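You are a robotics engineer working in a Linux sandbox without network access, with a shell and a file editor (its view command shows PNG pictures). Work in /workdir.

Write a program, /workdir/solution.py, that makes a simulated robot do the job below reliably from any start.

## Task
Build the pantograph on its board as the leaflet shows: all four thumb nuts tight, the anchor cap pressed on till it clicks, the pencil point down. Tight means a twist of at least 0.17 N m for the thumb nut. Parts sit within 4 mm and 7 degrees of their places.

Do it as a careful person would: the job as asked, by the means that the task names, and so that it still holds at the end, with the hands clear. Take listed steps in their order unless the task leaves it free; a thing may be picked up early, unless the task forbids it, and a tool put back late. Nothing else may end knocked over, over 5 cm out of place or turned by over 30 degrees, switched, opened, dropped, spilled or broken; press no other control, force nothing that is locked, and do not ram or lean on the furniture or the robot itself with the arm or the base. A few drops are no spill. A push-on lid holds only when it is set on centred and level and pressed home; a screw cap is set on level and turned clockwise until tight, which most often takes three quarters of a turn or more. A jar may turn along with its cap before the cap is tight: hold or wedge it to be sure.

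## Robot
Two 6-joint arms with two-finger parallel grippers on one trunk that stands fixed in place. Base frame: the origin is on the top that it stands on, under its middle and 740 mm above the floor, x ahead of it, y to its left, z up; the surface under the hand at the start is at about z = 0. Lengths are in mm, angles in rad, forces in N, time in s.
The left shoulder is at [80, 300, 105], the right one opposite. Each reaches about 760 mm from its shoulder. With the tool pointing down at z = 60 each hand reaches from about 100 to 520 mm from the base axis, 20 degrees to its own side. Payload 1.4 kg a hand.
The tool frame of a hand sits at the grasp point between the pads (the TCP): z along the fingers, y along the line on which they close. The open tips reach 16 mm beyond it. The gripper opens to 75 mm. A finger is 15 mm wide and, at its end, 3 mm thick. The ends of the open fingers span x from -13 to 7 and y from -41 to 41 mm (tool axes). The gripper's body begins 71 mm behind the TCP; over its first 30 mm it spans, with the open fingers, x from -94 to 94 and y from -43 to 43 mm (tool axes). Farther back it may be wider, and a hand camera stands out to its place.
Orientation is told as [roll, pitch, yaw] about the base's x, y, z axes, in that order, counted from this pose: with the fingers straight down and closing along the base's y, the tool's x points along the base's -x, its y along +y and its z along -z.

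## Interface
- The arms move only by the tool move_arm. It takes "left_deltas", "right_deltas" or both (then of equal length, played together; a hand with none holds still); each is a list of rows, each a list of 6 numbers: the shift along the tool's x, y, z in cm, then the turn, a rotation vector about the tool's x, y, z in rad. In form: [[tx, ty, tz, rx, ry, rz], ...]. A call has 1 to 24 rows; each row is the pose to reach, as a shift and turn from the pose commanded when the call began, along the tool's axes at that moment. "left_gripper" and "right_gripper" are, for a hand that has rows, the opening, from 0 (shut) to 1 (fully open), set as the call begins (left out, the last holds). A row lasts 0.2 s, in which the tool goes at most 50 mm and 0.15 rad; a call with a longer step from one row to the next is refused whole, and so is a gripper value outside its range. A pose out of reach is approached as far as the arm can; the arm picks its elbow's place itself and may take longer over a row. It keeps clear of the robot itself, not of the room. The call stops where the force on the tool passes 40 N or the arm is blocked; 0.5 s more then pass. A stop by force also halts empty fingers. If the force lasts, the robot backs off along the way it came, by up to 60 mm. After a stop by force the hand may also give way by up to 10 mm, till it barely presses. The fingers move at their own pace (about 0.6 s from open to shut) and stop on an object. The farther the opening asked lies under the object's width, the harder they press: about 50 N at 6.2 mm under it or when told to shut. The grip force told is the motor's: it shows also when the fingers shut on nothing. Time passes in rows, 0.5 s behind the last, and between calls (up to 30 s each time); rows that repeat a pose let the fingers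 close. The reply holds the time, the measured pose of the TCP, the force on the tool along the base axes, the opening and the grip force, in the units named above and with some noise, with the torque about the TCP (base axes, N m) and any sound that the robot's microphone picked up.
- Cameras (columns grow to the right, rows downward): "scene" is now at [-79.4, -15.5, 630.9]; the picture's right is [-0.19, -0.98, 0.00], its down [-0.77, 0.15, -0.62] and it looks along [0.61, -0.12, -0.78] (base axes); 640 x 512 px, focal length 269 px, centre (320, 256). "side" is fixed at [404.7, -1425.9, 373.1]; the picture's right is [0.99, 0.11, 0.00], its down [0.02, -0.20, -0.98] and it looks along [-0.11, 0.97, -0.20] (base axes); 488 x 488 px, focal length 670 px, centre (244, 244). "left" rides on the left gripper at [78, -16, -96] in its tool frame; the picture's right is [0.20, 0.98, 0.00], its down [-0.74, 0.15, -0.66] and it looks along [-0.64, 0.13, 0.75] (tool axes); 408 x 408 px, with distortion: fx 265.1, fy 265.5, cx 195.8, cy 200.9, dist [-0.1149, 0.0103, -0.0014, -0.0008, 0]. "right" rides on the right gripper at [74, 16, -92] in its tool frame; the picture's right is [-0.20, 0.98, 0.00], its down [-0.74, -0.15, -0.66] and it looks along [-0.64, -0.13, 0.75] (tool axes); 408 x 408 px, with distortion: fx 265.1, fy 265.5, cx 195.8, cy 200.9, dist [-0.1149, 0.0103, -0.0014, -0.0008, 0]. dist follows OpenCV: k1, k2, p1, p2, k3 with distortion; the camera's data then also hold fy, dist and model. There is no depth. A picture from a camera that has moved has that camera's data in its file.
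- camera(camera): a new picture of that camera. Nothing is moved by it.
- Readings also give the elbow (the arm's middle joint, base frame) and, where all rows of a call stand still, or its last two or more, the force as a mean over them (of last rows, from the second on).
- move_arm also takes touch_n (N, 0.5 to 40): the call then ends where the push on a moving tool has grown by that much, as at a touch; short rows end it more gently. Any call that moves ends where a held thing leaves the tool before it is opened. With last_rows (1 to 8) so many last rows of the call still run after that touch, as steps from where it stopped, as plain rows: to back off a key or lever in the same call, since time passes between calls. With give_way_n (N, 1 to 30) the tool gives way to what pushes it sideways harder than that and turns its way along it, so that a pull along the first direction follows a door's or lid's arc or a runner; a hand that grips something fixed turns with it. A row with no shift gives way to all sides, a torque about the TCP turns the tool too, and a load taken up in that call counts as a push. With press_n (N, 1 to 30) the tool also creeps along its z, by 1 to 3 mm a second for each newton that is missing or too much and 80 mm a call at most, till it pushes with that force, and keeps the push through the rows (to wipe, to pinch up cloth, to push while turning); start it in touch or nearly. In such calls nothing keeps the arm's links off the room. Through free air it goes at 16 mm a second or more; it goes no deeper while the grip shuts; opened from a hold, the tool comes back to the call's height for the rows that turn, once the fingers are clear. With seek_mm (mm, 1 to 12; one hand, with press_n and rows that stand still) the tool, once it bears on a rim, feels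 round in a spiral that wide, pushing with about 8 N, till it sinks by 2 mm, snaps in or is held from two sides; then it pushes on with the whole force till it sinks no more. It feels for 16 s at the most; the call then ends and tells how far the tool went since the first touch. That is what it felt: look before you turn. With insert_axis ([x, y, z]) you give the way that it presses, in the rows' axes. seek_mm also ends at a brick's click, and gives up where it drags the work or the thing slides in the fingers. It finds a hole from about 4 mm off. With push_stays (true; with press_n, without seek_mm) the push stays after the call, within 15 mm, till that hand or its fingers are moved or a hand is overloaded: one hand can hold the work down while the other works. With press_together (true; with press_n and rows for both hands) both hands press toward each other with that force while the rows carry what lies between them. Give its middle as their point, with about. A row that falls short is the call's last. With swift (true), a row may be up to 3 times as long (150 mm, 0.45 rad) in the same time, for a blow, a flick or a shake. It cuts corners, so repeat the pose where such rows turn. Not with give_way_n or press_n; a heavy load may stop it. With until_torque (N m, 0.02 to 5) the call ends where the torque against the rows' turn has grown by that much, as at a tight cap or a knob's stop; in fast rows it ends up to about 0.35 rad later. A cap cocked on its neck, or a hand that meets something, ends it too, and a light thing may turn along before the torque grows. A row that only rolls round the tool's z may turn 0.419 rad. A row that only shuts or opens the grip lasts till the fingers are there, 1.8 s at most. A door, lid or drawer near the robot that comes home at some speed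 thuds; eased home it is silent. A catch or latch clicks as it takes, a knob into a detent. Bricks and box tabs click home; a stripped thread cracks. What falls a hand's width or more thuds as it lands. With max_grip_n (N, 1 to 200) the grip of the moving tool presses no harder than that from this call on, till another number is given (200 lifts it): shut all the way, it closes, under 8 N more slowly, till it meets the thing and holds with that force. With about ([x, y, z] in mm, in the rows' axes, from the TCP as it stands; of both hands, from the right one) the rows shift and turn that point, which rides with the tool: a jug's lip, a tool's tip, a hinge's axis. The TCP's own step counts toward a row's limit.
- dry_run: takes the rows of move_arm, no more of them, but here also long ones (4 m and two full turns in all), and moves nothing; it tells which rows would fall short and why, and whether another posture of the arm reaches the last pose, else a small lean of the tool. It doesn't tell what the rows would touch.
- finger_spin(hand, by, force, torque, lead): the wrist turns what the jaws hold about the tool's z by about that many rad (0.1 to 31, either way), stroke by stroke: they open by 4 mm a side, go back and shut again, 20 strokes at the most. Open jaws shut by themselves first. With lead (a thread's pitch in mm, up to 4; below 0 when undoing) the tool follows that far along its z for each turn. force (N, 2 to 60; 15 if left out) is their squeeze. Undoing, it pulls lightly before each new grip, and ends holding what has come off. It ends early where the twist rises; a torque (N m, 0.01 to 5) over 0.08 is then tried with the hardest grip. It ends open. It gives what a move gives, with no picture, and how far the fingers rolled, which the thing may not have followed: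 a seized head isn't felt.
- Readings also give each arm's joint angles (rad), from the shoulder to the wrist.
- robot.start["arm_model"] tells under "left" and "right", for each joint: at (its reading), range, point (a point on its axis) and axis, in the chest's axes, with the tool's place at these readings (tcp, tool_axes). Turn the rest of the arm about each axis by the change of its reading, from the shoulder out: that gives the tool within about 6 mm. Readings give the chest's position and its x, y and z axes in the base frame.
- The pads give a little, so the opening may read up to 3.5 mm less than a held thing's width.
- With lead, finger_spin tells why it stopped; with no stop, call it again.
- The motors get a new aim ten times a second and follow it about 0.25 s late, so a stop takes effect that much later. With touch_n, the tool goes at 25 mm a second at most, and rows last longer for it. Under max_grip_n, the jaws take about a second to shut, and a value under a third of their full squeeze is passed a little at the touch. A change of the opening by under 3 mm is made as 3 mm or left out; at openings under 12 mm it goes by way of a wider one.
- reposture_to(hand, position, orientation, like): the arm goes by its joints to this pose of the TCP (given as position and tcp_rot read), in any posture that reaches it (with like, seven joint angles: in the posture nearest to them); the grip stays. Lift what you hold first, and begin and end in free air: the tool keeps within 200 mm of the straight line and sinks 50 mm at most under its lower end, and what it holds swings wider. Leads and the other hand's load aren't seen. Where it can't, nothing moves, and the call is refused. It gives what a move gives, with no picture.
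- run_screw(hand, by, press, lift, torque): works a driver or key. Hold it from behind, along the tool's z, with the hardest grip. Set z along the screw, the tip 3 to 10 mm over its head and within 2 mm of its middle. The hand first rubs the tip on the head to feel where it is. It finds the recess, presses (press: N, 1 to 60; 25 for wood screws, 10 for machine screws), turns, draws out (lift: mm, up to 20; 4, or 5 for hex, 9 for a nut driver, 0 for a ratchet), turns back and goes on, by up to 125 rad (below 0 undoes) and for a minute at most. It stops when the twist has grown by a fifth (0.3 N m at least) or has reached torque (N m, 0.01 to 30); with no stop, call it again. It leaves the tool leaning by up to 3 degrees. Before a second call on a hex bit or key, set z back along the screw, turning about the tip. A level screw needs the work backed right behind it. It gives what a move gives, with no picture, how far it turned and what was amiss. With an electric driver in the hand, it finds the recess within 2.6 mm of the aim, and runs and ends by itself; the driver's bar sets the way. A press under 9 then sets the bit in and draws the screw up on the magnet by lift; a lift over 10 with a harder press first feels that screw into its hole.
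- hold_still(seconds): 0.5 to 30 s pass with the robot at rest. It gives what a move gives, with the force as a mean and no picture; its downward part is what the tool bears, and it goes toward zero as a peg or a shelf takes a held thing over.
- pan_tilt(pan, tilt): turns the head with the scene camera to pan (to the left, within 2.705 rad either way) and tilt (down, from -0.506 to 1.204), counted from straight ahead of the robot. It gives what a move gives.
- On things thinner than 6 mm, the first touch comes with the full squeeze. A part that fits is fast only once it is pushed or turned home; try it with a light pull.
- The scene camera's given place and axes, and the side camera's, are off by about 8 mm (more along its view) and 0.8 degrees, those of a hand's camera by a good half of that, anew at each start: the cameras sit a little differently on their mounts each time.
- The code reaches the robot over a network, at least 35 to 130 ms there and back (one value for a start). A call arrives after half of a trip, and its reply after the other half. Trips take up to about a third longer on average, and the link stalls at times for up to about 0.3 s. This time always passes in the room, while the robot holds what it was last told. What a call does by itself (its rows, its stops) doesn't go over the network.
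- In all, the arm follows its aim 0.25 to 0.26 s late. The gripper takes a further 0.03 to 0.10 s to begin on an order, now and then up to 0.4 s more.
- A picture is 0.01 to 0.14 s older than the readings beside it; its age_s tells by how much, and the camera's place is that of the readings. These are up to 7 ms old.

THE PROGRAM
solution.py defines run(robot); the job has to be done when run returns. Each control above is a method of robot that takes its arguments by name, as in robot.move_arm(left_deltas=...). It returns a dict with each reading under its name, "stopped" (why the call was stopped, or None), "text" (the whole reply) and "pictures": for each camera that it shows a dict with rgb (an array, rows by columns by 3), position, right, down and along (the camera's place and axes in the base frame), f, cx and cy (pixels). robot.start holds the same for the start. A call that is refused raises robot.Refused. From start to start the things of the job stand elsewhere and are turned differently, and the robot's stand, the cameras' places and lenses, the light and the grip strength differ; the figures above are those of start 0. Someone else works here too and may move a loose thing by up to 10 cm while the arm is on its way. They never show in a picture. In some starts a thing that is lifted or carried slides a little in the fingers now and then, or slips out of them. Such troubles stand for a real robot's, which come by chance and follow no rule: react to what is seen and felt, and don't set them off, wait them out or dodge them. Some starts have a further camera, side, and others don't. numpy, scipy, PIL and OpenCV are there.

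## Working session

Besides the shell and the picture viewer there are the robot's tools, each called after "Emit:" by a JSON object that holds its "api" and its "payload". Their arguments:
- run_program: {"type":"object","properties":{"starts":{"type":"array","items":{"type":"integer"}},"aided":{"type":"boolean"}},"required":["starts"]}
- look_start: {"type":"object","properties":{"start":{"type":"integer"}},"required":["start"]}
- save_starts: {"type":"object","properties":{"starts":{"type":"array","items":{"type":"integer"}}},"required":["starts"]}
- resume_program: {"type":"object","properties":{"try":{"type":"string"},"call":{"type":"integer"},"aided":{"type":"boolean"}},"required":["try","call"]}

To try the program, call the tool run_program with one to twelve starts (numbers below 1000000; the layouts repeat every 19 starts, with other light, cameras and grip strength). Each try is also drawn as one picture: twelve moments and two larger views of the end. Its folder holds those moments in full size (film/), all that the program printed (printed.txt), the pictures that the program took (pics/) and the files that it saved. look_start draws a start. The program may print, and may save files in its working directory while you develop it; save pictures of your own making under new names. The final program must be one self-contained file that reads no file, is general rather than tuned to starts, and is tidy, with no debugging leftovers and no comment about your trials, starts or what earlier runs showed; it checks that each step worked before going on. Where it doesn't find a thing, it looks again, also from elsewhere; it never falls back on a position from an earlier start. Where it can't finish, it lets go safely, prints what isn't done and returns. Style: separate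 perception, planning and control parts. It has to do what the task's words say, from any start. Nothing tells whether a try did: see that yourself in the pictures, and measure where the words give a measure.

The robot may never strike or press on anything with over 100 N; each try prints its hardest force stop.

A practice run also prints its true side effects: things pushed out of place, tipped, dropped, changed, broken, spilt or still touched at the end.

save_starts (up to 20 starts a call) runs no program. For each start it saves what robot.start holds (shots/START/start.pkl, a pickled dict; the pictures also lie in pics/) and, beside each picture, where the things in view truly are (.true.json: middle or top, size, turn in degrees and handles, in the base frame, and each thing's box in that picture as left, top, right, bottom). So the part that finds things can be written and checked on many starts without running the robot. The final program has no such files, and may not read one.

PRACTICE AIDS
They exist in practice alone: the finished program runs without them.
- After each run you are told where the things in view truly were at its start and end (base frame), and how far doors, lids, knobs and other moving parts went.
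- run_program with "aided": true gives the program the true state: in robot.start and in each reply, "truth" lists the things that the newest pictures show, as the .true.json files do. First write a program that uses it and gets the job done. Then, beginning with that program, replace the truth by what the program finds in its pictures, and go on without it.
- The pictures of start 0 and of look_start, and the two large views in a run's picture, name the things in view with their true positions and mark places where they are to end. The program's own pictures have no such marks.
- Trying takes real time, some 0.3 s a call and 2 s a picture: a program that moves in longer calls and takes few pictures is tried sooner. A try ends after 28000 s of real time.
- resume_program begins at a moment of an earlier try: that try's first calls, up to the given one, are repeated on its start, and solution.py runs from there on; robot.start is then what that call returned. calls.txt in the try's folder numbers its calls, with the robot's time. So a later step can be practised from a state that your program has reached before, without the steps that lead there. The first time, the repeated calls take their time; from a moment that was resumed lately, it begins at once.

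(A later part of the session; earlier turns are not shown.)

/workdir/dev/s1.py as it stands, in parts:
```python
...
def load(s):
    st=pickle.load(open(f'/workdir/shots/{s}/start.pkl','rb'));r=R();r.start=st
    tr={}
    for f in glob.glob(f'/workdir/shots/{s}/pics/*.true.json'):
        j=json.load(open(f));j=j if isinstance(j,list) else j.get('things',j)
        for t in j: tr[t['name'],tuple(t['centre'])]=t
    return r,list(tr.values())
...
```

```bash
cd /workdir; cat src/i_skills.py; 
```

```text
# ======================================================================================================
# Control: getting about, and finding a part with the hands' cameras
# ======================================================================================================

PARKED = np.array([1.65, 0.25, -0.1, -0.15, 0, 0])
SEARCH_PLACES = [np.array([x, y, 10.0]) for y in (0, -170, 170, -340, 340, -510, 510) for x in (200, 370)]


def travel(hand, goal, width=None):
    """Takes the hand to a pose in free air."""
    up, down = route(hand, goal, hand.width if width is None else width)
    hand.parked = False
    if np.abs(up[-1] - hand.joints).max() > 0.02:
        hand.follow(hand.pace(up, STEADY * 1.5))
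    legs = [hand.pace(down[:1], FAST)]
    if np.abs(down[-1] - down[0]).max() > 0.02:
        legs.append(hand.pace(down, STEADY * 1.5, down[0]))
    hand.follow(np.vstack(legs), width)


def park(hand):
    """Raises the hand and swings it out to its own side."""
    if not hand.parked:
        travel(hand, forward(hand.name, PARKED * [SIDE[hand.name], 1, 1, 1, 1, 1])[0])
        hand.parked = True


def go(bench, hand, goal, width=None):
    """Travels, with the other hand out of the way."""
    for other in bench.hands:
        if other is not hand:
            park(other)
    travel(hand, goal, width)


def overview(bench):
    """Surveys the table with both arms out of the picture, and from other sides if anything is missing."""
    for hand in bench.hands:
        park(hand)
    for pan in (0.0, -0.4, 0.4):
        bench.survey(pan)
        if all(body.known for body in bench.boards + bench.parts):
            return
    if not all(board.known for board in bench.boards):
        raise Setback('the boards are not found')


def view_twice(bench, place, distance, hands=None):
    """Takes a hand to two viewpoints of a place, and yields it at each."""
    hand, poses = viewpoints(bench, place, distance, hands or bench.hands)
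    for pose in poses:
        go(bench, hand, pose, OPEN_WIDTH)
        yield hand


def inspect(bench, part, place, follow=True):
    """Looks at a place from two sides and finds out how the part lies there; False if it is not there."""
    bench.forget(part)
    guesses = None
    for hand in view_twice(bench, place, 95 if part.kind.is_bar else 70):
        bench.look(hand)
        if guesses is None:
            sighting = bench.sight(part, place)
            if sighting is None:
                return False
            if follow and apart(place_of(sighting), place) > 45:
                return inspect(bench, part, place_of(sighting), False)
            guesses = bench.guesses(part, sighting)
        guesses = bench.weed(guesses, 12)
        log_guesses(bench, guesses)  # DEV
    if guesses and guesses[0].score > 0.55 and not guesses[0].ends.all():
        end = carry(bench.pose(guesses[0].near) @ guesses[0].pose, end_patches(part)[np.abs(guesses[0].ends).argmin(), 0])
        for hand in view_twice(bench, end, 95):
            bench.look(hand)
            guesses = bench.weed(guesses, 12)
            log_guesses(bench, guesses)  # DEV
            if not guesses or guesses[0].ends.all():
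                break
    if not guesses or guesses[0].score < 0.55:
        bench.forget(part)
        return False
    bench.adopt(guesses[0])
    say('ADOPTED', part.name, truth_of(bench, part))  # DEV
    bench.find_parts(part)
    return True


def locate(bench, part):
    """Makes sure of how the part lies. Where it is not, looks for it from the head, and then all over the table."""
    last = bench.middle(part) if part.known else bench.home(part)
    if part.known and inspect(bench, part, last):
        return
    overview(bench)
    for place in ([bench.middle(part)] if part.known else []) + sorted(SEARCH_PLACES, key=lambda place: apart(place, last)):
        try:
            if inspect(bench, part, place):
                return
        except Setback:
            bench.forget(part)
    raise Setback(f'the {part.name} is not found')


# ======================================================================================================
# Control: taking parts and setting them down
# ======================================================================================================

LOOSE = np.array([1.0, 1.0, 1.2, 0.02, 0.02, 0.03])
ROUGH = np.array([2.5, 2.5, 3.0, 0.04, 0.04, 0.06])


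def close_on(hand, kind):
    hand.set_width(0)
    hand.set_width(0)
    say('gripped', hand.width, hand.squeeze)  # DEV
    if not holds(hand, kind):
        hand.set_width(kind.width + PLAY_TO_GRIP)
        raise Setback('the grip has missed')


def holds(hand, kind):
    return max(kind.width - 4.5, 1.5) < hand.width < kind.width + 2


def take(bench, part, transfer):
    hand, grip, kind = transfer.hand, transfer.grip, part.kind
    bench.world.restate(part, inverse(bench.pose(part)) @ transfer.source)
    go(bench, hand, bench.pose(part) @ grip @ shift(0, 0, -50), kind.width + PLAY_TO_GRIP)
    fit = bench.look(hand, part, sliding(bench.pose(part), 4, 0.05))
    for back, speed, tolerance in ((22, STEADY, ROUGH), (0, SLOW, LOOSE)):
        if not fit.good and not bench.shows(part):
            raise Setback(f'the {part.name} is no longer where it was')
        hand.glide(bench.pose(part) @ grip @ shift(0, 0, -back), speed)
        fit = bench.look(hand, part, sliding(bench.pose(part), 2, 0.03))
        hand.trim(bench.pose(part) @ grip @ shift(0, 0, -back), Z * 10, tolerance)
    bench.look(hand, part)
    say('before grip', truth_of(bench, part))  # DEV
    close_on(hand, kind)
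    bench.gripped(hand, part, grip)
    hand.glide(shift(0, 0, lift_for(part)) @ hand.tool, SLOW)
    check_grip(bench, hand)


def check_grip(bench, hand):
    """Measures how the part sits in the jaws, where it may have slid."""
    part = hand.held
    if not holds(hand, part.kind):
        raise Setback(f'the {part.name} has slipped out')
    axes = adjoint(inverse(part.pose) @ shift(0, 0, 10))
    bench.world.doubt(part, axes @ spread(0.4, 0.1, 0.4, 0.003, 0.01, 0.003) @ axes.T)
    before = part.pose  # DEV
    fit = bench.look(hand, part, axes @ spread(3, 0.2, 3, 0.01, 0.12, 0.01) @ axes.T)
    say('grip check', twist_of(inverse(before) @ part.pose) * [1, 1, 1, 1e3, 1e3, 1e3], truth_of(bench, part))  # DEV
    return fit.good


def let_go(bench, hand, back=30):
    part = hand.held
    hand.relax(part.kind.width + PLAY_TO_GRIP, rows=2)
    bench.world.hand_over(part, None)
    hand.held = None
    hand.glide(hand.tool @ shift(0, 0, -back), STEADY)


def set_down(bench, hand, target):
    """Lays the held part on the table."""
    part = hand.held
    travel(hand, shift(0, 0, 25) @ target @ inverse(part.pose))
    check_grip(bench, hand)
    goal = shift(0, 0, 4) @ target @ inverse(part.pose)
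    hand.glide(goal)
    hand.trim(goal, Z * 10, ROUGH)
    hand.sink(carry(bench.pose(part), part.kind.skin)[:, 2].min() + 1, place_of(part.pose))
    say('set down', truth_of(bench, part))  # DEV
    let_go(bench, hand)


# ======================================================================================================
# Control: fitting parts in
# ======================================================================================================

THREAD_PITCH = 1.0
SNUG_TORQUE, TIGHT_TORQUE = 0.1, 0.24
REGRIP = np.array([0.6, 0.6, 1.0, 0.015, 0.015, 0.1])


def facing(part, pose, target):
    """The target, turned about its axis to the one of the part's equal poses that is nearest to this pose."""
    relative = inverse(target) @ pose
    yaw = np.arctan2(relative[1, 0] - relative[0, 1], relative[0, 0] + relative[1, 1])
    return target @ turn(Z * (yaw - wrap(yaw, 2 * np.pi / part.kind.turns) if part.kind.turns else yaw))


def offset_from(bench, part, seat):
    """The twist from the seat to the part."""
    return twist_of(inverse(facing(part, bench.pose(part), seat.pose(bench))) @ bench.pose(part))


def tool_for(bench, part, seat, height):
    """The tool's pose with which the held part is at a height over its seat."""
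    return shift(0, 0, height) @ facing(part, bench.pose(part), seat.pose(bench)) @ inverse(part.pose)


def line_up(bench, hand, seat):
    """Jogs the held part till a sink of a few millimetres will take it into its seat's mouth; gives that gap."""
    part = hand.held
    for attempt in range(12):
        bench.look(hand, part if part.kind.is_bar else None)
        for jog in range(3):
            goal, point = tool_for(bench, part, seat, seat.entry), place_of(part.pose)
            gap = offset_from(bench, part, seat)[2] - seat.entry
            error, rates = hand.error_at(goal, point, hand.sunk(gap, point))
            error[2] = 4.0 - gap
            say('line up', error * [1, 1, 1, 1e3, 1e3, 1e3])  # DEV
            if not hand.correct(error, rates, seat.tolerance * (1 + 0.05 * attempt)):
                if not jog:
                    return gap
                break
            if np.all(np.abs(error) < 3 * seat.tolerance):
                break
    raise Setback(f'the {part.name} could not be lined up')


def lower_in(bench, hand, seat, gap):
    """Lowers the lined-up part as far as it goes without force; tells whether that is as far as it should."""
    part, point = hand.held, place_of(hand.held.pose)
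    if seat.entry > 12:
        hand.sink(gap + 5, point)
        bench.look(hand, part if part.kind.is_bar else None)
        say('entered', offset_from(bench, part, seat) * [1, 1, 1, 1e3, 1e3, 1e3], truth_of(bench, part))  # DEV
        for height in np.linspace(seat.entry - 5, 2, int(seat.entry / 12) + 1)[1:]:
            hand.glide(tool_for(bench, part, seat, height), 12)
            bench.look(hand, part if part.kind.is_bar else None)
            say('lowered', offset_from(bench, part, seat) * [1, 1, 1, 1e3, 1e3, 1e3], truth_of(bench, part))  # DEV
            if offset_from(bench, part, seat)[2] > height + 5:
                return False
    hand.sink(offset_from(bench, part, seat)[2] - max(seat.rest - 2, 0), point, 1.5)
    bench.look(hand, part if part.kind.is_bar else None)
    say('sunk', offset_from(bench, part, seat) * [1, 1, 1, 1e3, 1e3, 1e3], truth_of(bench, part))  # DEV
    if offset_from(bench, part, seat)[2] > seat.rest + 2.5:
        hand.wiggle(point, 4)
        bench.look(hand, part if part.kind.is_bar else None)
        say('WIGGLED', offset_from(bench, part, seat) * [1, 1, 1, 1e3, 1e3, 1e3], truth_of(bench, part))  # DEV
    return offset_from(bench, part, seat)[2] < seat.rest + 2.5


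def insert(bench, hand, seat, target):
    """Brings the held part into its seat, still held."""
    part = hand.held
    hover = max(seat.entry + 20, 42 if part.kind.turns == 6 else 0)
    travel(hand, shift(0, 0, hover) @ target @ inverse(part.pose))
    for _ in range(4):
        check_grip(bench, hand)
        hand.glide(tool_for(bench, part, seat, seat.entry + 4))
        if lower_in(bench, hand, seat, line_up(bench, hand, seat)):
            return
        bench.unsettle(bench.board, 1, 0.005)
        hand.glide(shift(0, 0, hover - offset_from(bench, part, seat)[2]) @ hand.tool)
    raise Setback(f'the {part.name} does not go in')


def leave_seated(bench, hand, seat, height=0.0):
    """Lets go of the part, and looks whether it sits where it belongs."""
    part = hand.held
    let_go(bench, hand)
    pose = shift(0, 0, height) @ facing(part, bench.pose(part), seat.pose(bench))
    bench.world.put(part, bench.board, inverse(bench.pose(bench.board)) @ pose, seat.play)
    bench.unsettle(bench.board, 1, 0.005)
    bench.seated.append(part)
    seat.part = part
    if not bench.look(hand, part).good:
        confirm(bench, seat)
    say('SEATED', part.name, offset_from(bench, part, seat) * [1, 1, 1, 1e3, 1e3, 1e3], truth_of(bench, part))  # DEV


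def confirm(bench, seat):
    """Looks at a seat from other sides; a part that is not seen in it counts as loose again."""
    part = seat.part
    if not any(bench.look(hand, part).good for hand in view_twice(bench, bench.middle(part), 70)):
        bench.seated.remove(part)
        seat.part = None
        raise Setback(f'the {part.name} is not in its place')


def twist(hand, centre, angle, step, torque):
    """Turns what the hand grips clockwise round an upright axis; True if that has ended at the torque."""
    path = hand.arc(hand.tool, centre, -angle, step, THREAD_PITCH * 1.25 / (2 * np.pi))
    if len(path) < 2:
        raise Setback('the hand cannot turn the nut')
    aims, before = hand.leading(path + np.eye(6)[1] * 0.006), hand.tool
    stopped = hand.send(aims + aims[-1:], until_torque=torque)
    say('twist %.0f of %.0f' % (-twist_of(hand.tool @ inverse(before))[5] / DEG % 360, angle / DEG), step, stopped, 'T', hand.reply[hand.name + '_torque'], 'F', hand.reply[hand.name + '_contact_force'], hand.width)  # DEV
    return stopped


def tighten(bench, seat):
    """Screws a nut down stroke by stroke. Once it is snug, a slow stroke brings it to the torque."""
    nut, snug, open_width = seat.part, False, seat.part.kind.width + PLAY_TO_GRIP
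    hand, start, angle = plan_stroke(bench, nut, shift(*place_of(bench.pose(nut))))
    grip = shift(*-place_of(bench.pose(nut))) @ start
    say('STROKE', hand.name, angle / DEG, hand.model.joints_to_read(start))  # DEV
    go(bench, hand, start @ shift(0, 0, -22), open_width)
    bench.look(hand, nut)
    hand.trim(shift(*place_of(bench.pose(nut))) @ grip @ shift(0, 0, -22), Z * 10, ROUGH)
    hand.glide(shift(*place_of(bench.pose(nut))) @ grip)
    for _ in range(int(9 * 2 * np.pi / angle) + 4):
        seen = bench.look(hand, nut).good
        hand.trim(shift(*place_of(bench.pose(nut))) @ grip, Z * 10, REGRIP)
        close_on(hand, nut.kind)
        stopped = twist(hand, bench.middle(nut), angle, *((0.035, TIGHT_TORQUE) if snug else (0.14, SNUG_TORQUE)))
        tight, snug = snug and stopped, stopped
        if tight: probe(bench, hand, nut)  # DEV
        hand.relax(open_width, rows=2)
        bench.world.doubt(nut, spread(0.4, 0.4, 0.7, 0.005, 0.005, 0))
        bench.unsettle(bench.board, 0.7, 0.005)
        seen |= bench.look(hand, nut).good
        say('nut', offset_from(bench, nut, seat) * [1, 1, 1, 1e3, 1e3, 1e3], truth_of(bench, nut))  # DEV
        if tight or not seen:
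            hand.glide(hand.tool @ shift(0, 0, -30), STEADY)
            if not tight:
                confirm(bench, seat)
            break
        start = shift(*place_of(bench.pose(nut))) @ grip
        back = twist_of(start @ inverse(hand.tool) @ turn(-Z * 1.5))[5] + 1.5
        hand.follow(hand.arc(about(bench.middle(nut), turn(-Z * back)) @ start, bench.middle(nut), back, 0.3))
    if not tight or offset_from(bench, nut, seat)[2] > 3:
        raise Setback('a thumb nut is not tight')
```

```bash
cd /workdir; cat src/j_job.py dev/hooks.py
```

```text
# ======================================================================================================
# The job: the leaflet's steps in their order
# ======================================================================================================

LOWER_LEVEL, UPPER_LEVEL = SEAT, SEAT + BAR_THICKNESS
STUD_TOP = BOARD_TOP - POCKET_DEPTH + PIVOT_HEIGHT
ATTEMPTS = 6


class Seat:
    """Where a part belongs on the board, and the part once it is there. mouth is the height at which it begins to go
    in, and rest how far over its place it comes to rest unless it is forced. tolerance tells how well it has to be
    lined up and play how loosely it sits. guide is another seat with a point of its part, which this one follows."""

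    def __init__(self, name, label, place, mouth, tolerance, play, rest=0.0, guide=None):
        self.name, self.label, self.place, self.entry = name, label, place, mouth - place[2, 3]
        self.tolerance, self.play, self.rest, self.guide = np.array(tolerance), spread(*play), rest, guide
        self.part, self.done = None, False

    def pose(self, bench):
        pose = bench.pose(bench.board) @ self.place
        if self.guide:
            seat, point = self.guide
            pose[:2, 3] = carry(bench.pose(seat.part), point)[:2]
        return pose


def leaflet_steps():
    def bar(name, first, second, level):
        (x, y), (dx, dy) = np.add(SITES[first], SITES[second]) / 2, np.subtract(SITES[second], SITES[first])
        return Seat(name, f'the {name} from the {first} to the {second} place', shift(x, y, level) @ turn(Z * np.arctan2(dy, dx)),
                    STUD_TOP, (0.4, 0.4, 1.5, 0.012, 0.012, 0.005), (0.6, 0.6, 0.3, 0.01, 0.005, 0.006))

    pivots = {site: Seat('tracer pivot' if site == 'tracer' else 'black pivot', f'the pivot in the {site} pocket',
                         shift(*SITES[site], BOARD_TOP - POCKET_DEPTH), BOARD_TOP,
                         (0.35, 0.35, 1.5, 0.02, 0.02, 0.015), (0.4, 0.4, 0.2, 0.012, 0.012, 0.03)) for site in JOINT_SITES}
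    bars = [bar('plain long bar', 'anchor', 'top', LOWER_LEVEL), bar('short bar', 'tracer', 'right', LOWER_LEVEL),
            bar('socket bar', 'top', 'pencil', UPPER_LEVEL), bar('short bar', 'left', 'tracer', UPPER_LEVEL)]
    exact = (0.35, 0.35, 1.5, 0.015, 0.015, 0.2)
    nuts = [Seat('thumb nut', f'the thumb nut on the {site} pivot', shift(*SITES[site], UPPER_LEVEL + BAR_THICKNESS), STUD_TOP,
                 exact, (0.6, 0.6, 1, 0.02, 0.02, 0), 6, (pivots[site], Z * PIVOT_HEIGHT)) for site in JOINT_SITES]
    cap = Seat('anchor cap', 'the anchor cap', shift(*SITES['anchor'], UPPER_LEVEL), ANCHOR_TOP, exact,
               (0.4, 0.4, 0.5, 0.02, 0.02, 0), 4)
    pencil = Seat('pencil', 'the pencil in its socket', shift(*SITES['pencil'], BOARD_TOP), UPPER_LEVEL + 22,
                  (0.6, 0.6, 1.5, 0.015, 0.015, 0.2), (2, 2, 1.5, 0.05, 0.05, 0), 2, (bars[2], X * BAR_PITCH))
    return [*pivots.values(), *bars, *nuts, cap, pencil]


def prepare(bench):
    """Finds the things, and lets each hand learn its arm's errors over the board nearest to it."""
    for hand in bench.hands:
        hand.glide(shift(0, 0, max(150 - hand.tool[2, 3], 0)) @ hand.tool, STEADY)
    overview(bench)
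    for hand in bench.hands:
        board = min(bench.boards, key=lambda board: apart(place_of(board.pose), arm_base(hand.name) + 250 * X))
        for _ in view_twice(bench, place_of(board.pose) + Z * BOARD_TOP, 115, [hand]):
            bench.look(hand)
            bench.find_parts()


def fetch(bench, seat, attempt):
    """Takes a part for the seat, setting it down on the way where it has to change hands or be turned over."""
    parts = sorted((part for part in bench.loose() if part.name == seat.name), key=lambda part: not part.known)
    part = parts[attempt // 2 % len(parts)]
    for _ in range(7):
        locate(bench, part)
        transfer = plan_transfer(bench, part, seat, min(attempt, 2))
        take(bench, part, transfer)
        if transfer.final:
            return transfer
        set_down(bench, transfer.hand, transfer.target)
        checkpoint(bench)  # DEV
    raise Setback(f'the {part.name} could not be brought to its place')


def carry_out(bench, seat, attempt):
    if seat.part is None:
        transfer = fetch(bench, seat, attempt)
        hand, part = transfer.hand, transfer.hand.held
        insert(bench, hand, seat, transfer.target)
        if seat.name == 'thumb nut':
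            twist(hand, bench.middle(part), sweep_of(bench, hand), 0.14, SNUG_TORQUE)
        if seat.name == 'anchor cap' and not hand.press(place_of(part.pose), np.arange(6, 37, 5)):
            raise Setback('the anchor cap has not clicked')
        leave_seated(bench, hand, seat, seat.rest if seat.name in ('thumb nut', 'pencil') else 0)
        checkpoint(bench)  # DEV
    if seat.name == 'thumb nut':
        tighten(bench, seat)
    seat.done = True


def recover(bench):
    """Gets the hands free and clear after a setback, with what they hold set down."""
    for hand in bench.hands:
        part = hand.held
        if part and not holds(hand, part.kind):
            hand.held = None
            bench.forget(part)
        try:
            if hand.held:
                hand.glide(shift(0, 0, 30) @ hand.tool)
                set_down(bench, hand, plan_stop(bench, hand))
            elif not hand.parked:
                hand.relax(hand.width + PLAY_TO_GRIP if hand.squeeze > 5 else None, rows=2)
                hand.glide(hand.tool @ shift(0, 0, -30), STEADY)
        except Setback as setback:
            say('in recovery', setback)  # DEV
            continue


def work(bench, steps):
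    """Goes through the steps in their order, and stops at one that fails again and again."""
    for seat in steps:
        for attempt in range(ATTEMPTS):
            if not seat.done:
                try:
                    carry_out(bench, seat, attempt)
                    tell('DONE', seat.label, attempt)  # DEV
                    checkpoint(bench)  # DEV
                except Setback as setback:
                    tell('SETBACK', seat.label, setback)  # DEV
                    recover(bench)
                    if attempt == ATTEMPTS - 1:
                        raise


def run(robot):
    robot = Counting(robot)  # DEV
    bench, steps = Bench(robot), leaflet_steps()
    bench.steps = steps  # DEV
    try:
        prepare(bench)
        checkpoint(bench)  # DEV
        work(bench, steps)
    except Setback as setback:
        print(f'Stopped: {setback}.')
    for hand in bench.hands:
        park(hand)
    checkpoint(bench)  # DEV
    for seat in steps:
        if not seat.done:
            print(f'Not done: {seat.label}.')


# ---------------------------------------------------------------- development hooks
import pickle, sys, time, os
np.set_printoptions(precision=2, suppress=True, linewidth=200)
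DEV = dict(t=0.0, n=0, fits=[], calls=0, moves=[], draw=True, t0=time.process_time())
def say(*a):
    with open('log.txt', 'a') as f: print('%6.1f c%d' % (DEV['t'], DEV['calls']), *a, file=f)
def tell(*a):
    say(*a); print('%.0f' % DEV['t'], *a, flush=True)
class Counting:
    def __init__(s, robot): s.r = robot; s.start = robot.start; s.Refused = robot.Refused
    def __getattr__(s, name):
        f = getattr(s.r, name)
        def call(**k):
            o = f(**k); DEV['calls'] += 1
            if 't' in o: DEV['t'] = o['t']
            if 'truth' in o: DEV['truth'] = o['truth']
            DEV['last'] = o
            return o
        return call
def log_move(hand, before, chunk):
    DEV['moves'].append((DEV['t'], hand.name, before[0], before[1], np.array(chunk), hand.joints.copy(), np.r_[hand.reply[hand.name + '_contact_force'], hand.reply[hand.name + '_torque']]))
    if hand.reply['stopped']: say('STOPPED', hand.reply['text'][-300:])
def log_fit(view, body, pose, cov, fit):
    DEV['fits'].append((body, pose, cov, fit))
def overlay(view, items, scale=2):
    im = (255 * (((view.image - 10) / 255).clip(0, 1)) ** .8).astype(np.uint8)[..., ::-1]
    im = cv2.resize(im, None, fx=scale, fy=scale, interpolation=cv2.INTER_CUBIC)
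    for body, pose in items:
        o = Outline(view, body, pose)
        if len(o.points) < 1: continue
        seen, found, off, n = o.measure(pose, 2); px = o.trace(pose)[0]
        for p, s, f, d in zip(px, seen, found, off):
            if s: cv2.circle(im, tuple((((p + .5) * scale - .5) * 8).round().astype(int).tolist()), 6, (0, 255, 0) if f and abs(d) < .9 else (0, 0, 255), -1, shift=3)
    return im[::-1, ::-1].copy() if im.shape[0] == im.shape[1] else im
def log_look(bench, hand):
    DEV['n'] += 1
    txt = []; view = bench.view
    W = bench.world; ix = W.bodies.index
    DEV.setdefault('looks', []).append(dict(call=DEV['calls'], info=view.info, cam=ix(view.camera), hand=hand and hand.name, tool=hand and hand.tool, held=hand and hand.held and ix(hand.held),
        bodies=[(b.name, W.pose(b) if b.known else None, ix(b.parent) if isinstance(b.parent, Body) else None) for b in W.bodies],
        fits=[(ix(b), p, c, f.pose, f.support, f.expected) for b, p, c, f in DEV['fits']], truth=DEV.get('truth')))
    for body, pose, cov, fit in DEV['fits']:
        if fit.expected > 8:
            d = twist_of(inverse(pose) @ fit.pose)
            txt.append('%s%s %.0f q%.2f d%.1f/%.0f' % ('' if fit.good else '!', body.name.replace('pantograph ', '').replace(' ', '_'), fit.expected, fit.quality, np.linalg.norm(d[:3]), 1000 * np.linalg.norm(d[3:])))
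    shown = list(dict.fromkeys([f[0] for f in DEV['fits'] if f[0].known] + ([] if hand else [p for p in bench.parts if p.known])))
    DEV['fits'] = []
    say('  look %d %s:' % (DEV['calls'], hand.name[0] if hand else 's'), '; '.join(txt))
    if DEV['draw']:
        cv2.imwrite('o%04d.jpg' % DEV['calls'], overlay(view, [(b, view.pose_of(b)) for b in shown]), [cv2.IMWRITE_JPEG_QUALITY, 85])
def log_guesses(bench, guesses):
    say('  guesses', len(guesses), guesses and guesses[0].part.kind.is_bar and guesses[0].ends, ' | '.join('%.2f %s%.0f z%.0f %s' % (g.score, 'S' if g.steady else 'u', tilt_of(g.pose) / DEG, carry(g.pose, g.part.kind.skin)[:, 2].min(), g.dev) for g in guesses[:4]).replace('np.float64', ''))
TRUE_NAME = {'black pivot': 'pivot', 'pencil': 'thick pencil'}
def truth_of(bench, part, truth=None):
    """the nearest true thing of this kind, and its offset from the estimate (relative to the nearest board seen)"""
    tr = truth or DEV.get('truth', []); c = [t for t in tr if t['name'] == TRUE_NAME.get(part.name, part.name)]
    if not c or not part.known: return None
    sk = carry(bench.pose(part), part.kind.skin); mid = (sk.min(0) + sk.max(0)) / 2
    bs = [(b, t) for b in bench.boards for t in tr if t['name'] == b.name]
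    if bs:
        b, t = min(bs, key=lambda bt: apart(place_of(bt[0].pose), mid))
        mid = carry(shift(*t['centre'][:2], 0) @ turn(Z * t['yaw'] * DEG) @ inverse(b.pose), mid)
    t = min(c, key=lambda t: apart(t['centre'], mid))
    return 'true-est %s low %.1f/%.1f tilt %s/%.0f' % ((np.array(t['centre'][:2]) - mid[:2]).round(1), t['foot_top_z'][0], sk[:, 2].min(), t['tilt'], tilt_of(bench.pose(part)) / DEG)
def true_offsets(name, site):
    tr = DEV.get('truth', []); b = [t for t in tr if t['name'] == 'pantograph board']
    if not b: return None
    B = shift(*b[0]['centre'][:2], 0) @ turn(Z * b[0]['yaw'] * DEG); p = carry(B, [*SITES[site], 0])
    c = [t for t in tr if t['name'] == TRUE_NAME.get(name, name)]
    if not c: return None
    t = min(c, key=lambda t: np.linalg.norm(np.array(t['centre'][:2]) - p[:2]))
    return 'true off %s z %s tilt %s yaw %s board %s %s' % ((np.array(t['centre'][:2]) - p[:2]).round(1), t['foot_top_z'], t['tilt'], t['yaw'] - b[0]['yaw'], b[0]['centre'][:2], b[0]['yaw'])
class _P(pickle.Pickler):
    def persistent_id(s, o):
        if isinstance(o, Counting): return ('robot',)
        if isinstance(o, type) and globals().get(o.__name__) is o and o.__module__ == __name__: return ('class', o.__name__)
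class _U(pickle.Unpickler):
    def persistent_load(s, p): return s.robot if p[0] == 'robot' else globals()[p[1]]
def checkpoint(state):
    with open('state%d.pkl' % DEV['calls'], 'wb') as f: _P(f).dump((state, DEV['calls'], DEV['t']))
    pickle.dump(DEV['moves'], open('moves.pkl', 'wb')); pickle.dump(DEV.get('looks'), open('looks.pkl', 'wb'))
    say('CHECKPOINT', DEV['calls'], 'cpu %.0f' % (time.process_time() - DEV['t0']))
def restore(robot, path):
    u = _U(open(path, 'rb')); u.robot = robot; state, DEV['calls'], DEV['t'] = u.load()
    bench = state if isinstance(state, Bench) else state.bench
    for p in bench.parts: p.solids = KINDS[p.name].solids
    bench.board.solids, bench.rack.solids, bench.tray.solids = board_solids(), rack_solids(), tray_solids()
    for h in bench.hands:
        h.palm.solids = palm_solids()
        for f, s in zip(h.fingers, (1, -1)): f.solids = finger_solids(s)
    return state
def probe(bench, hand, nut):
    if not os.path.exists('/workdir/tmp/probe'): return
    path = hand.arc(hand.tool, bench.middle(nut), -4 * DEG, 0.035); aims = hand.leading(path); q = hand.joints[5]; hand.send(aims + aims[-1:] * 2)
    tell('PROBE Tz', hand.reply[hand.name + '_torque'][2], 'lag %.0f turned %.1f' % ((hand.aim - hand.joints)[5] * 1e3, (hand.joints[5] - q) / DEG))
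```

```bash
cd /workdir; nproc; free -g | head -2; ls dev exp | head -100; grep -n "BOARD_TOP\|POCKET_DEPTH" src/*.py | wc -l
```

```text
2
               total        used        free      shared  buff/cache   available
Mem:               3           0           3           0           0           3
dev:
__pycache__
b1.py
b2.py
b3.py
c1.py
c2.py
c3.py
c4.py
c5.py
c6.py
c7.py
c8.py
ed.py
hooks.py
k.py
kin0.py
lg
lib.py
m1.py
m2.py
m3.py
m4.py
n1.py
n2.py
n3.py
n4.py
n5.py
n6.py
n7.py
n8.py
n9.py
o.py
plot.py
s1.py
s2.py
s3.py
s4.py
s5.py
s6.py
t.py
t1.py
t2.py
t3.py
t4.py
t5.py
t6.py
t7.py
t8.py
t9.py
tri.py
v.py
v1.py
z.py

exp:
calib_data.py
common.py
e1.py
e2.py
e3.py
e4.py
e5.py
e6.py
e7.py
e8.py
f1.py
f2.py
f3.py
res.py
spin.py
20
```

```bash
cd /workdir; cat dev/lib.py; cat dev/n7.py; cat dev/n8.py; cat dev/b2.py; cat dev/lg; cat dev/ed.py
```

```text
import glob,pickle,sys,time
for f in sorted(glob.glob('/workdir/src/[a-y]_*.py')): exec(compile(open(f).read(),f,'exec'))
np.set_printoptions(precision=2,suppress=True,linewidth=200)
def cam_pose(c):
    T=shift(*c['position']);R=np.array([c['right'],c['down'],c['along']]).T;u,_,vt=np.linalg.svd(R);T[:3,:3]=u@vt;return T
def draw(view,items,scale=2,rot=True,gamma=.8):
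    im=(255*(((view.image-10)/255).clip(0,1))**gamma).astype(np.uint8)[...,::-1]
    im=cv2.resize(im,None,fx=scale,fy=scale,interpolation=cv2.INTER_CUBIC)
    for body,pose in items:
        o=Outline(view,body,pose)
        if len(o.points)<1: continue
        seen,found,off,n=o.measure(pose,2);px=o.trace(pose)[0]
        for p,s,f,d in zip(px,seen,found,off):
            if s: cv2.circle(im,tuple((((p+.5)*scale-.5)*8).round().astype(int).tolist()),8,(0,255,0) if f and abs(d)<.9 else (0,0,255),-1,shift=3)
    return im[::-1,::-1].copy() if rot and im.shape[0]==im.shape[1] else im
def grid(ims,cols,out='/workdir/tmp/s.png'):
    H=max(i.shape[0] for i in ims);W=max(i.shape[1] for i in ims);rows=(len(ims)+cols-1)//cols
    S=np.zeros((rows*H,cols*W,3),np.uint8)
    for k,i in enumerate(ims): S[k//cols*H:k//cols*H+i.shape[0],k%cols*W:k%cols*W+i.shape[1]]=i
    cv2.imwrite(out,S)
def label(im,t): cv2.putText(im,t,(3,13),0,.45,(0,0,255),1);return im
class ShapeStats:
    """per-solid shift and stretch (mm at the solid's rim) that the pictures ask for; the pose per picture is free within cov"""
    def __init__(s): s.d={}
    def add(s,view,body,pose,cov,reach=3,key=None,skip_resting=True):
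        o=Outline(view,body,pose)
        if len(o.points)<6: return
        seen,found,off,n=o.measure(pose,reach);M=np.einsum('ni,nij->nj',n,o.motion(pose));ns=len(body.solids)
        A=np.zeros((len(off),ns*6))
        for i,so in enumerate(o.dev[0]):
            k=body.solids.index(so);half=np.maximum(np.ptp(so.vertices,axis=0)/2,1e-3)
            A[i,6*k:6*k+3]=M[i,:3];A[i,6*k+3:6*k+6]=M[i,:3]*(o.points[i]-so.middle)/half
            if so.flat: A[i,6*k+2]=A[i,6*k+5]=0
        ok=found&~(o.dev[1]&skip_resting)
        s.d.setdefault(key or body.name,(body,[]))[1].append((A[ok],M[ok],off[ok],cov))
    def report(s):
        for name,(body,L) in s.d.items():
            x=np.zeros(L[0][0].shape[1]);ps=[np.zeros(6) for _ in L]
            for sc in(2,1,.7,.5,.5):
                H=np.eye(len(x))*4;g=np.zeros(len(x));rs=[];st=[]
                for (A,M,off,cov),p in zip(L,ps):
                    r=off-A@x-M@p;w=1/(1+(r/sc)**2)/.5**2;rs.append(r)
                    Hi=np.linalg.inv(M.T@(M*w[:,None])+np.linalg.inv(cov+np.eye(6)*1e-10));Bm=A.T@(M*w[:,None])
                    H+=A.T@(A*w[:,None])-Bm@Hi@Bm.T;g+=A.T@(w*off)-Bm@Hi@(M.T@(w*off));st.append((Hi,w))
                x=np.linalg.solve(H,g);ps=[Hi@(M.T@(w*(off-A@x))) for (A,M,off,cov),(Hi,w) in zip(L,st)]
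            AA=np.vstack([l[0] for l in L]);r=np.concatenate(rs);print(name,len(L),'pictures')
            for k,so in enumerate(body.solids):
                m=np.abs(AA[:,6*k:6*k+3]).sum(1)>0
                if m.sum()>10: print('  ',k,MATERIALS[so.material],so.middle.round(1),'n',m.sum(),'shift',x[6*k:6*k+3],'grow',x[6*k+3:6*k+6],'mad %.2f'%np.median(np.abs(r[m])))
exec(compile(open('/workdir/dev/hooks.py').read(),'hooks','exec'))
import json
def load_state(path): return _load(path)
def _load(path):
    u=_U(open(path,'rb'));u.robot=None;return u.load()[0]
def load_pic(run,call,cam):
    f=glob.glob(f'/workdir/runs/{run}/pics/*{call:03d}_{cam}.png')[0];p=json.load(open(f[:-4]+'.json'));p['rgb']=cv2.imread(f)[...,::-1].copy();return p
_PICS={}
def looks(run): return {l['call']:dict(l,run=run) for l in pickle.load(open(f'/workdir/runs/{run}/looks.pkl','rb'))}
def picture_of(l):
    if l['run'] not in _PICS:
        _PICS[l['run']]={}
        for f in sorted(glob.glob(f"/workdir/runs/{l['run']}/pics/*.json")):
            j=json.load(open(f))
            if 'position' in j: _PICS[l['run']][tuple(j['position']),j.get('age_s'),tuple(j['along'])]=f[:-5]+'.png'
    i=l['info'];return dict(i,rgb=cv2.imread(_PICS[l['run']][tuple(np.array(i['position']).tolist()),i.get('age_s'),tuple(np.array(i['along']).tolist())])[...,::-1].copy())
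def solids_for(name,k,state):
    if name=='finger': state['f']=-state.get('f',-1);return finger_solids(state['f'])
    if name in KINDS: return KINDS[name].solids
    f={'palm':palm_solids,'pantograph board':board_solids,'bar board':rack_solids,'pivot board':tray_solids,'stand':stand_solids,'leaflet':leaflet_solids}.get(name)
    return f() if f else []
_SOL={}
def rebuild(l):
    W=World();st={}
    for k,(n,p,par) in enumerate(l['bodies']):
        if (n,k) not in _SOL: _SOL[n,k]=solids_for(n,k,st)
        W.add(n,_SOL[n,k],None,p)
    for b,(n,p,par) in zip(W.bodies,l['bodies']):
        if par is not None and p is not None: b.parent=W.bodies[par];b.pose=inverse(l['bodies'][par][1])@p
    return W,View(W,W.bodies[l['cam']],picture_of(l))
exec(open('lib.py').read())
# joint least squares over many pictures: camera pose free per picture; shape errors shared
rows=[];names={}
def col(n): return names.setdefault(n,len(names))
PIC=[]
for run in sys.argv[1:]:
    run,c0,c1,st=run.split(':');L=looks(run.replace('_','_start'));cs=[c for c in L if int(c0)<=c<=int(c1) and L[c]['hand']][::int(st)]
    for c in cs:
        l=L[c];W,v=rebuild(l);B=[b for b in W.bodies if b.name=='pantograph board'][0];PB=v.pose_of(B)
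        if np.linalg.norm(place_of(PB))>330: continue
        items=[]
        for k,b in enumerate(W.bodies):
            if not b.known or not (b is B or (b.parent is B and b.name in KINDS and (b.kind.is_bar or b.kind.turns))): continue
            P=v.pose_of(b);o=Outline(v,b,P)
            if len(o.points)<6: continue
            seen,found,off,n=o.measure(P,3);M=np.einsum('ni,nij->nj',n,o.motion(P));MB=M@adjoint(inverse(P)@PB)
            rel=inverse(PB)@P
            for i in np.flatnonzero(found&~o.dev[1]):
                so=o.dev[0][i];j=b.solids.index(so);t={}
                if b is B:
                    nm=['edge','paper','ring','ring'][j];p=o.points[i]
                    if nm=='edge':
                        if p[2]<9: continue
                        if abs(p[0])>165: t['edge x'+'+-'[int(p[0]<0)]]=M[i,0]
                        else: t['edge y'+'+-'[int(p[1]<0)]]=M[i,1]
                        t['edge z']=M[i,2];t['edge px']=1
                    elif nm=='paper':
                        t['paper x']=M[i,0];t['paper y']=M[i,1];t['paper grow']=M[i,:2]@np.sign(p[:2]-so.middle[:2]);t['paper z']=M[i,2];t['paper px']=1
                    else: t['ring x']=M[i,0];t['ring y']=M[i,1];t['ring grow%d'%j]=M[i,:2]@unit(p[:2]-so.middle[:2])
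                    d=off[i]
                else:
                    z0=(29 if rel[2,3]<33 else 37) if b.kind.is_bar else 11
                    d=off[i]+MB[i,2]*(rel[2,3]-z0)
                    key='%s%d '%(run,k);t[key+'x']=M[i,0];t[key+'y']=M[i,1];t[key+'yaw']=M[i,5]/50;t[key+'rx']=M[i,3]/200;t[key+'ry']=M[i,4]/200
                    nm=('bar' if b.kind.is_bar else 'piv')+MATERIALS[so.material];t[nm+' px']=1;t[nm+' z']=M[i,2]
                items.append(({col(a):x for a,x in t.items()},MB[i],d))
        if len(items)>60: PIC.append(items)
pickle.dump((names,PIC),open('/workdir/tmp/ba.pkl','wb'));print(len(PIC))
import pickle,numpy as np,sys
np.set_printoptions(precision=2,suppress=True,linewidth=200)
names,PIC=pickle.load(open('/workdir/tmp/ba.pkl','rb'));N=len(names);L=[]
for it in PIC:
    A=np.zeros((len(it),N))
    for i,(t,m,d) in enumerate(it):
        for k,x in t.items(): A[i,k]=x
    L.append((A,np.array([m for t,m,d in it]),np.array([d for t,m,d in it])))
def solve(fixed):
    sig=np.array([1e-3 if n in fixed else .25 if n[0]=='0' else 2 for n in names]);x=np.zeros(N);ps=[np.zeros(6) for _ in L];P=np.diag([1/25]*3+[1/.03**2]*3)
    for sc in(2,1,.7,.5,.5,.5):
        H=np.diag(1/sig**2);g=np.zeros(N);st=[];rs=[]
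        for (A,M,off),p in zip(L,ps):
            r=off-A@x-M@p;w=1/(1+(r/sc)**2)/1.0**2;rs.append(r);Hi=np.linalg.inv(M.T@(M*w[:,None])+P);Bm=A.T@(M*w[:,None])
            H+=A.T@(A*w[:,None])-Bm@Hi@Bm.T;g+=A.T@(w*off)-Bm@Hi@(M.T@(w*off));st.append((Hi,w))
        x=np.linalg.solve(H,g);ps=[Hi@(M.T@(w*(off-A@x))) for (A,M,off),(Hi,w) in zip(L,st)]
    s=np.sqrt(np.diag(np.linalg.inv(H)))
    print('mad %.3f'%np.median(np.abs(np.concatenate(rs))),'board shift in camera',np.mean(ps,0)*[1,1,1,1e3,1e3,1e3],np.std(ps,0)*[1,1,1,1e3,1e3,1e3]);print('; '.join('%s %.2f(%.2f)'%(n,x[k],s[k]) for n,k in sorted(names.items()) if n[0]!='0' and n not in fixed))
solve(['paper z','paper x','paper y','paper grow','ring x'])
solve(['paper z','edge z','paper grow','barbeech z','barhole z','barbrass z','pivblack z','pivsteel z','pivred z'])
exec(open('lib.py').read())
S=ShapeStats()
for run in sys.argv[1:]:
    run=run.replace('_','_start');L=looks(run)
    for c,l in list(L.items())[::2]:
        if not l['hand']: continue
        W,v=rebuild(l)
        for k,p,cov,fp,sup,ex in l['fits']:
            b=W.bodies[k]
            if sup>25 and sup/(ex+1)>.75 and b.name!='finger':
                S.add(v,b,fp,spread(1,1,1,.004,.004,.004) if 'board' in b.name else spread(.3,.3,.3,.005,.005,.02),key=b.name+(' held' if k==l['held'] else ''))
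S.report()
#!/bin/bash
# lg RUN_START t0 t1 [grep -v pattern] [width]
sed 's/np.float64//g; s/array//g; s/  */ /g' /workdir/runs/${1/_/_start}/log.txt | awk -v a=$2 -v b=$3 '$1>=a && $1<=b' | grep -Ev "${4:-zzzz}" | cut -c1-${5:-220}
def sub(p,*pairs):
    p='/workdir/'+p;s=open(p).read()
    for a,b in pairs:
        assert s.count(a)==1,(p,a,s.count(a));s=s.replace(a,b)
    open(p,'w').write(s)
def cut(p,start,end,new):
    p='/workdir/'+p;s=open(p).read();assert s.count(start)==1,(start,s.count(start));a=s.index(start);b=s.index(end,a+1) if end else len(s)
    open(p,'w').write(s[:a]+new+s[b:])
```

```bash
cd /workdir; cp -r src old/src_ctx7; grep -n "BOARD_TOP\|POCKET_DEPTH" src/*.py | cut -c1-200; python - <<'E'
import json,glob
f=glob.glob('/workdir/shots/22/pics/*scene.true.json')[0]
j=json.load(open(f))
j=j if isinstance(j,list) else j.get('things',j)
for t in j: print({k:v for k,v in t.items() if k!='box'})
E
```

```text
src/b_shapes.py:19:BOARD_TOP = 18.0
src/b_shapes.py:20:POCKET_DEPTH = 7.0
src/b_shapes.py:22:SEAT = BOARD_TOP - POCKET_DEPTH + HEAD_HEIGHT
src/b_shapes.py:93:    return spot(10.1, BOARD_TOP, material, 6, at, 30 * DEG, layer=3, weight=0)
src/b_shapes.py:98:    return [box((-165.2, 165.2), (-105.2, 105.2), (0, BOARD_TOP), 'walnut', step=7),
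src/b_shapes.py:99:            box((94.0, 160.6), (-99.5, -28.95), (BOARD_TOP - 0.1, BOARD_TOP + 0.1), 'paper', step=7, flat=True),
src/b_shapes.py:100:            spot(17.1, BOARD_TOP, 'ring', 32, tracer, step=4), spot(13.45, BOARD_TOP, 'walnut', 32, tracer, layer=2, step=4),
src/b_shapes.py:101:            lathe([(13.3, BOARD_TOP), (13.3, 19.5), (8.5, 24)], 'brass', 24, anchor, weight=0),
src/b_shapes.py:109:    return [box((-120, 120), (-110, 110), (0, BOARD_TOP), 'pine', step=7),
src/b_shapes.py:110:            lathe([(9.5, BOARD_TOP), (9.5, TUBE_TOP)], 'pine', 12, TUBE_SITE, weight=0),
src/b_shapes.py:111:            *[lathe([(2.5, BOARD_TOP), (2.5, 24)], 'pine', 6, site, weight=0) for site in TRAY_PEGS],
src/b_shapes.py:117:    return [box((-120, 120), (-110, 110), (0, BOARD_TOP), 'pine', step=7),
src/b_shapes.py:118:            *[box((x - 4, x + 4), (-100, 100), (BOARD_TOP, RAIL_TOP), 'pine', step=7, weight=0) for x in (-35, 35)]]
src/e_finding.py:11:    DEPTHS = {'pine pocket': 5.0, 'walnut pocket': POCKET_DEPTH}
src/f_bench.py:127:        walnut, pine = ([pose @ shift(0, 0, -BOARD_TOP) for score, pose in
src/f_bench.py:128:                         sightings(view, colours.evidence(*woods), board.solids[0].vertices, BOARD_TOP, FACING_ROBOT, 6, count)
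src/j_job.py:8:STUD_TOP = BOARD_TOP - POCKET_DEPTH + PIVOT_HEIGHT
src/j_job.py:37:                         shift(*SITES[site], BOARD_TOP - POCKET_DEPTH), BOARD_TOP,
src/j_job.py:46:    pencil = Seat('pencil', 'the pencil in its socket', shift(*SITES['pencil'], BOARD_TOP), UPPER_LEVEL + 22,
src/j_job.py:58:        for _ in view_twice(bench, place_of(board.pose) + Z * BOARD_TOP, 115, [hand]):Traceback (most recent call last):
  File "<stdin>", line 2, in <module>
IndexError: list index out of range
```

```bash
cd /workdir; ls shots shots/22 shots/22/* | head -50; python - <<'E'
import json,glob
f=sorted(glob.glob('/workdir/shots/22/**/*true.json',recursive=True))
print(f)
j=json.load(open([x for x in f if 'scene' in x][0]))
j=j if isinstance(j,list) else j.get('things',j)
for t in j: print({k:v for k,v in t.items() if k!='box'})
E
```

```text
shots:
0
1
10
11
12
13
14
15
16
17
18
2
3
4
5
6
7
8
9
[]ls: cannot access 'shots/22': No such file or directory
ls: cannot access 'shots/22/*': No such file or directory
Traceback (most recent call last):
  File "<stdin>", line 4, in <module>
IndexError: list index out of range
```

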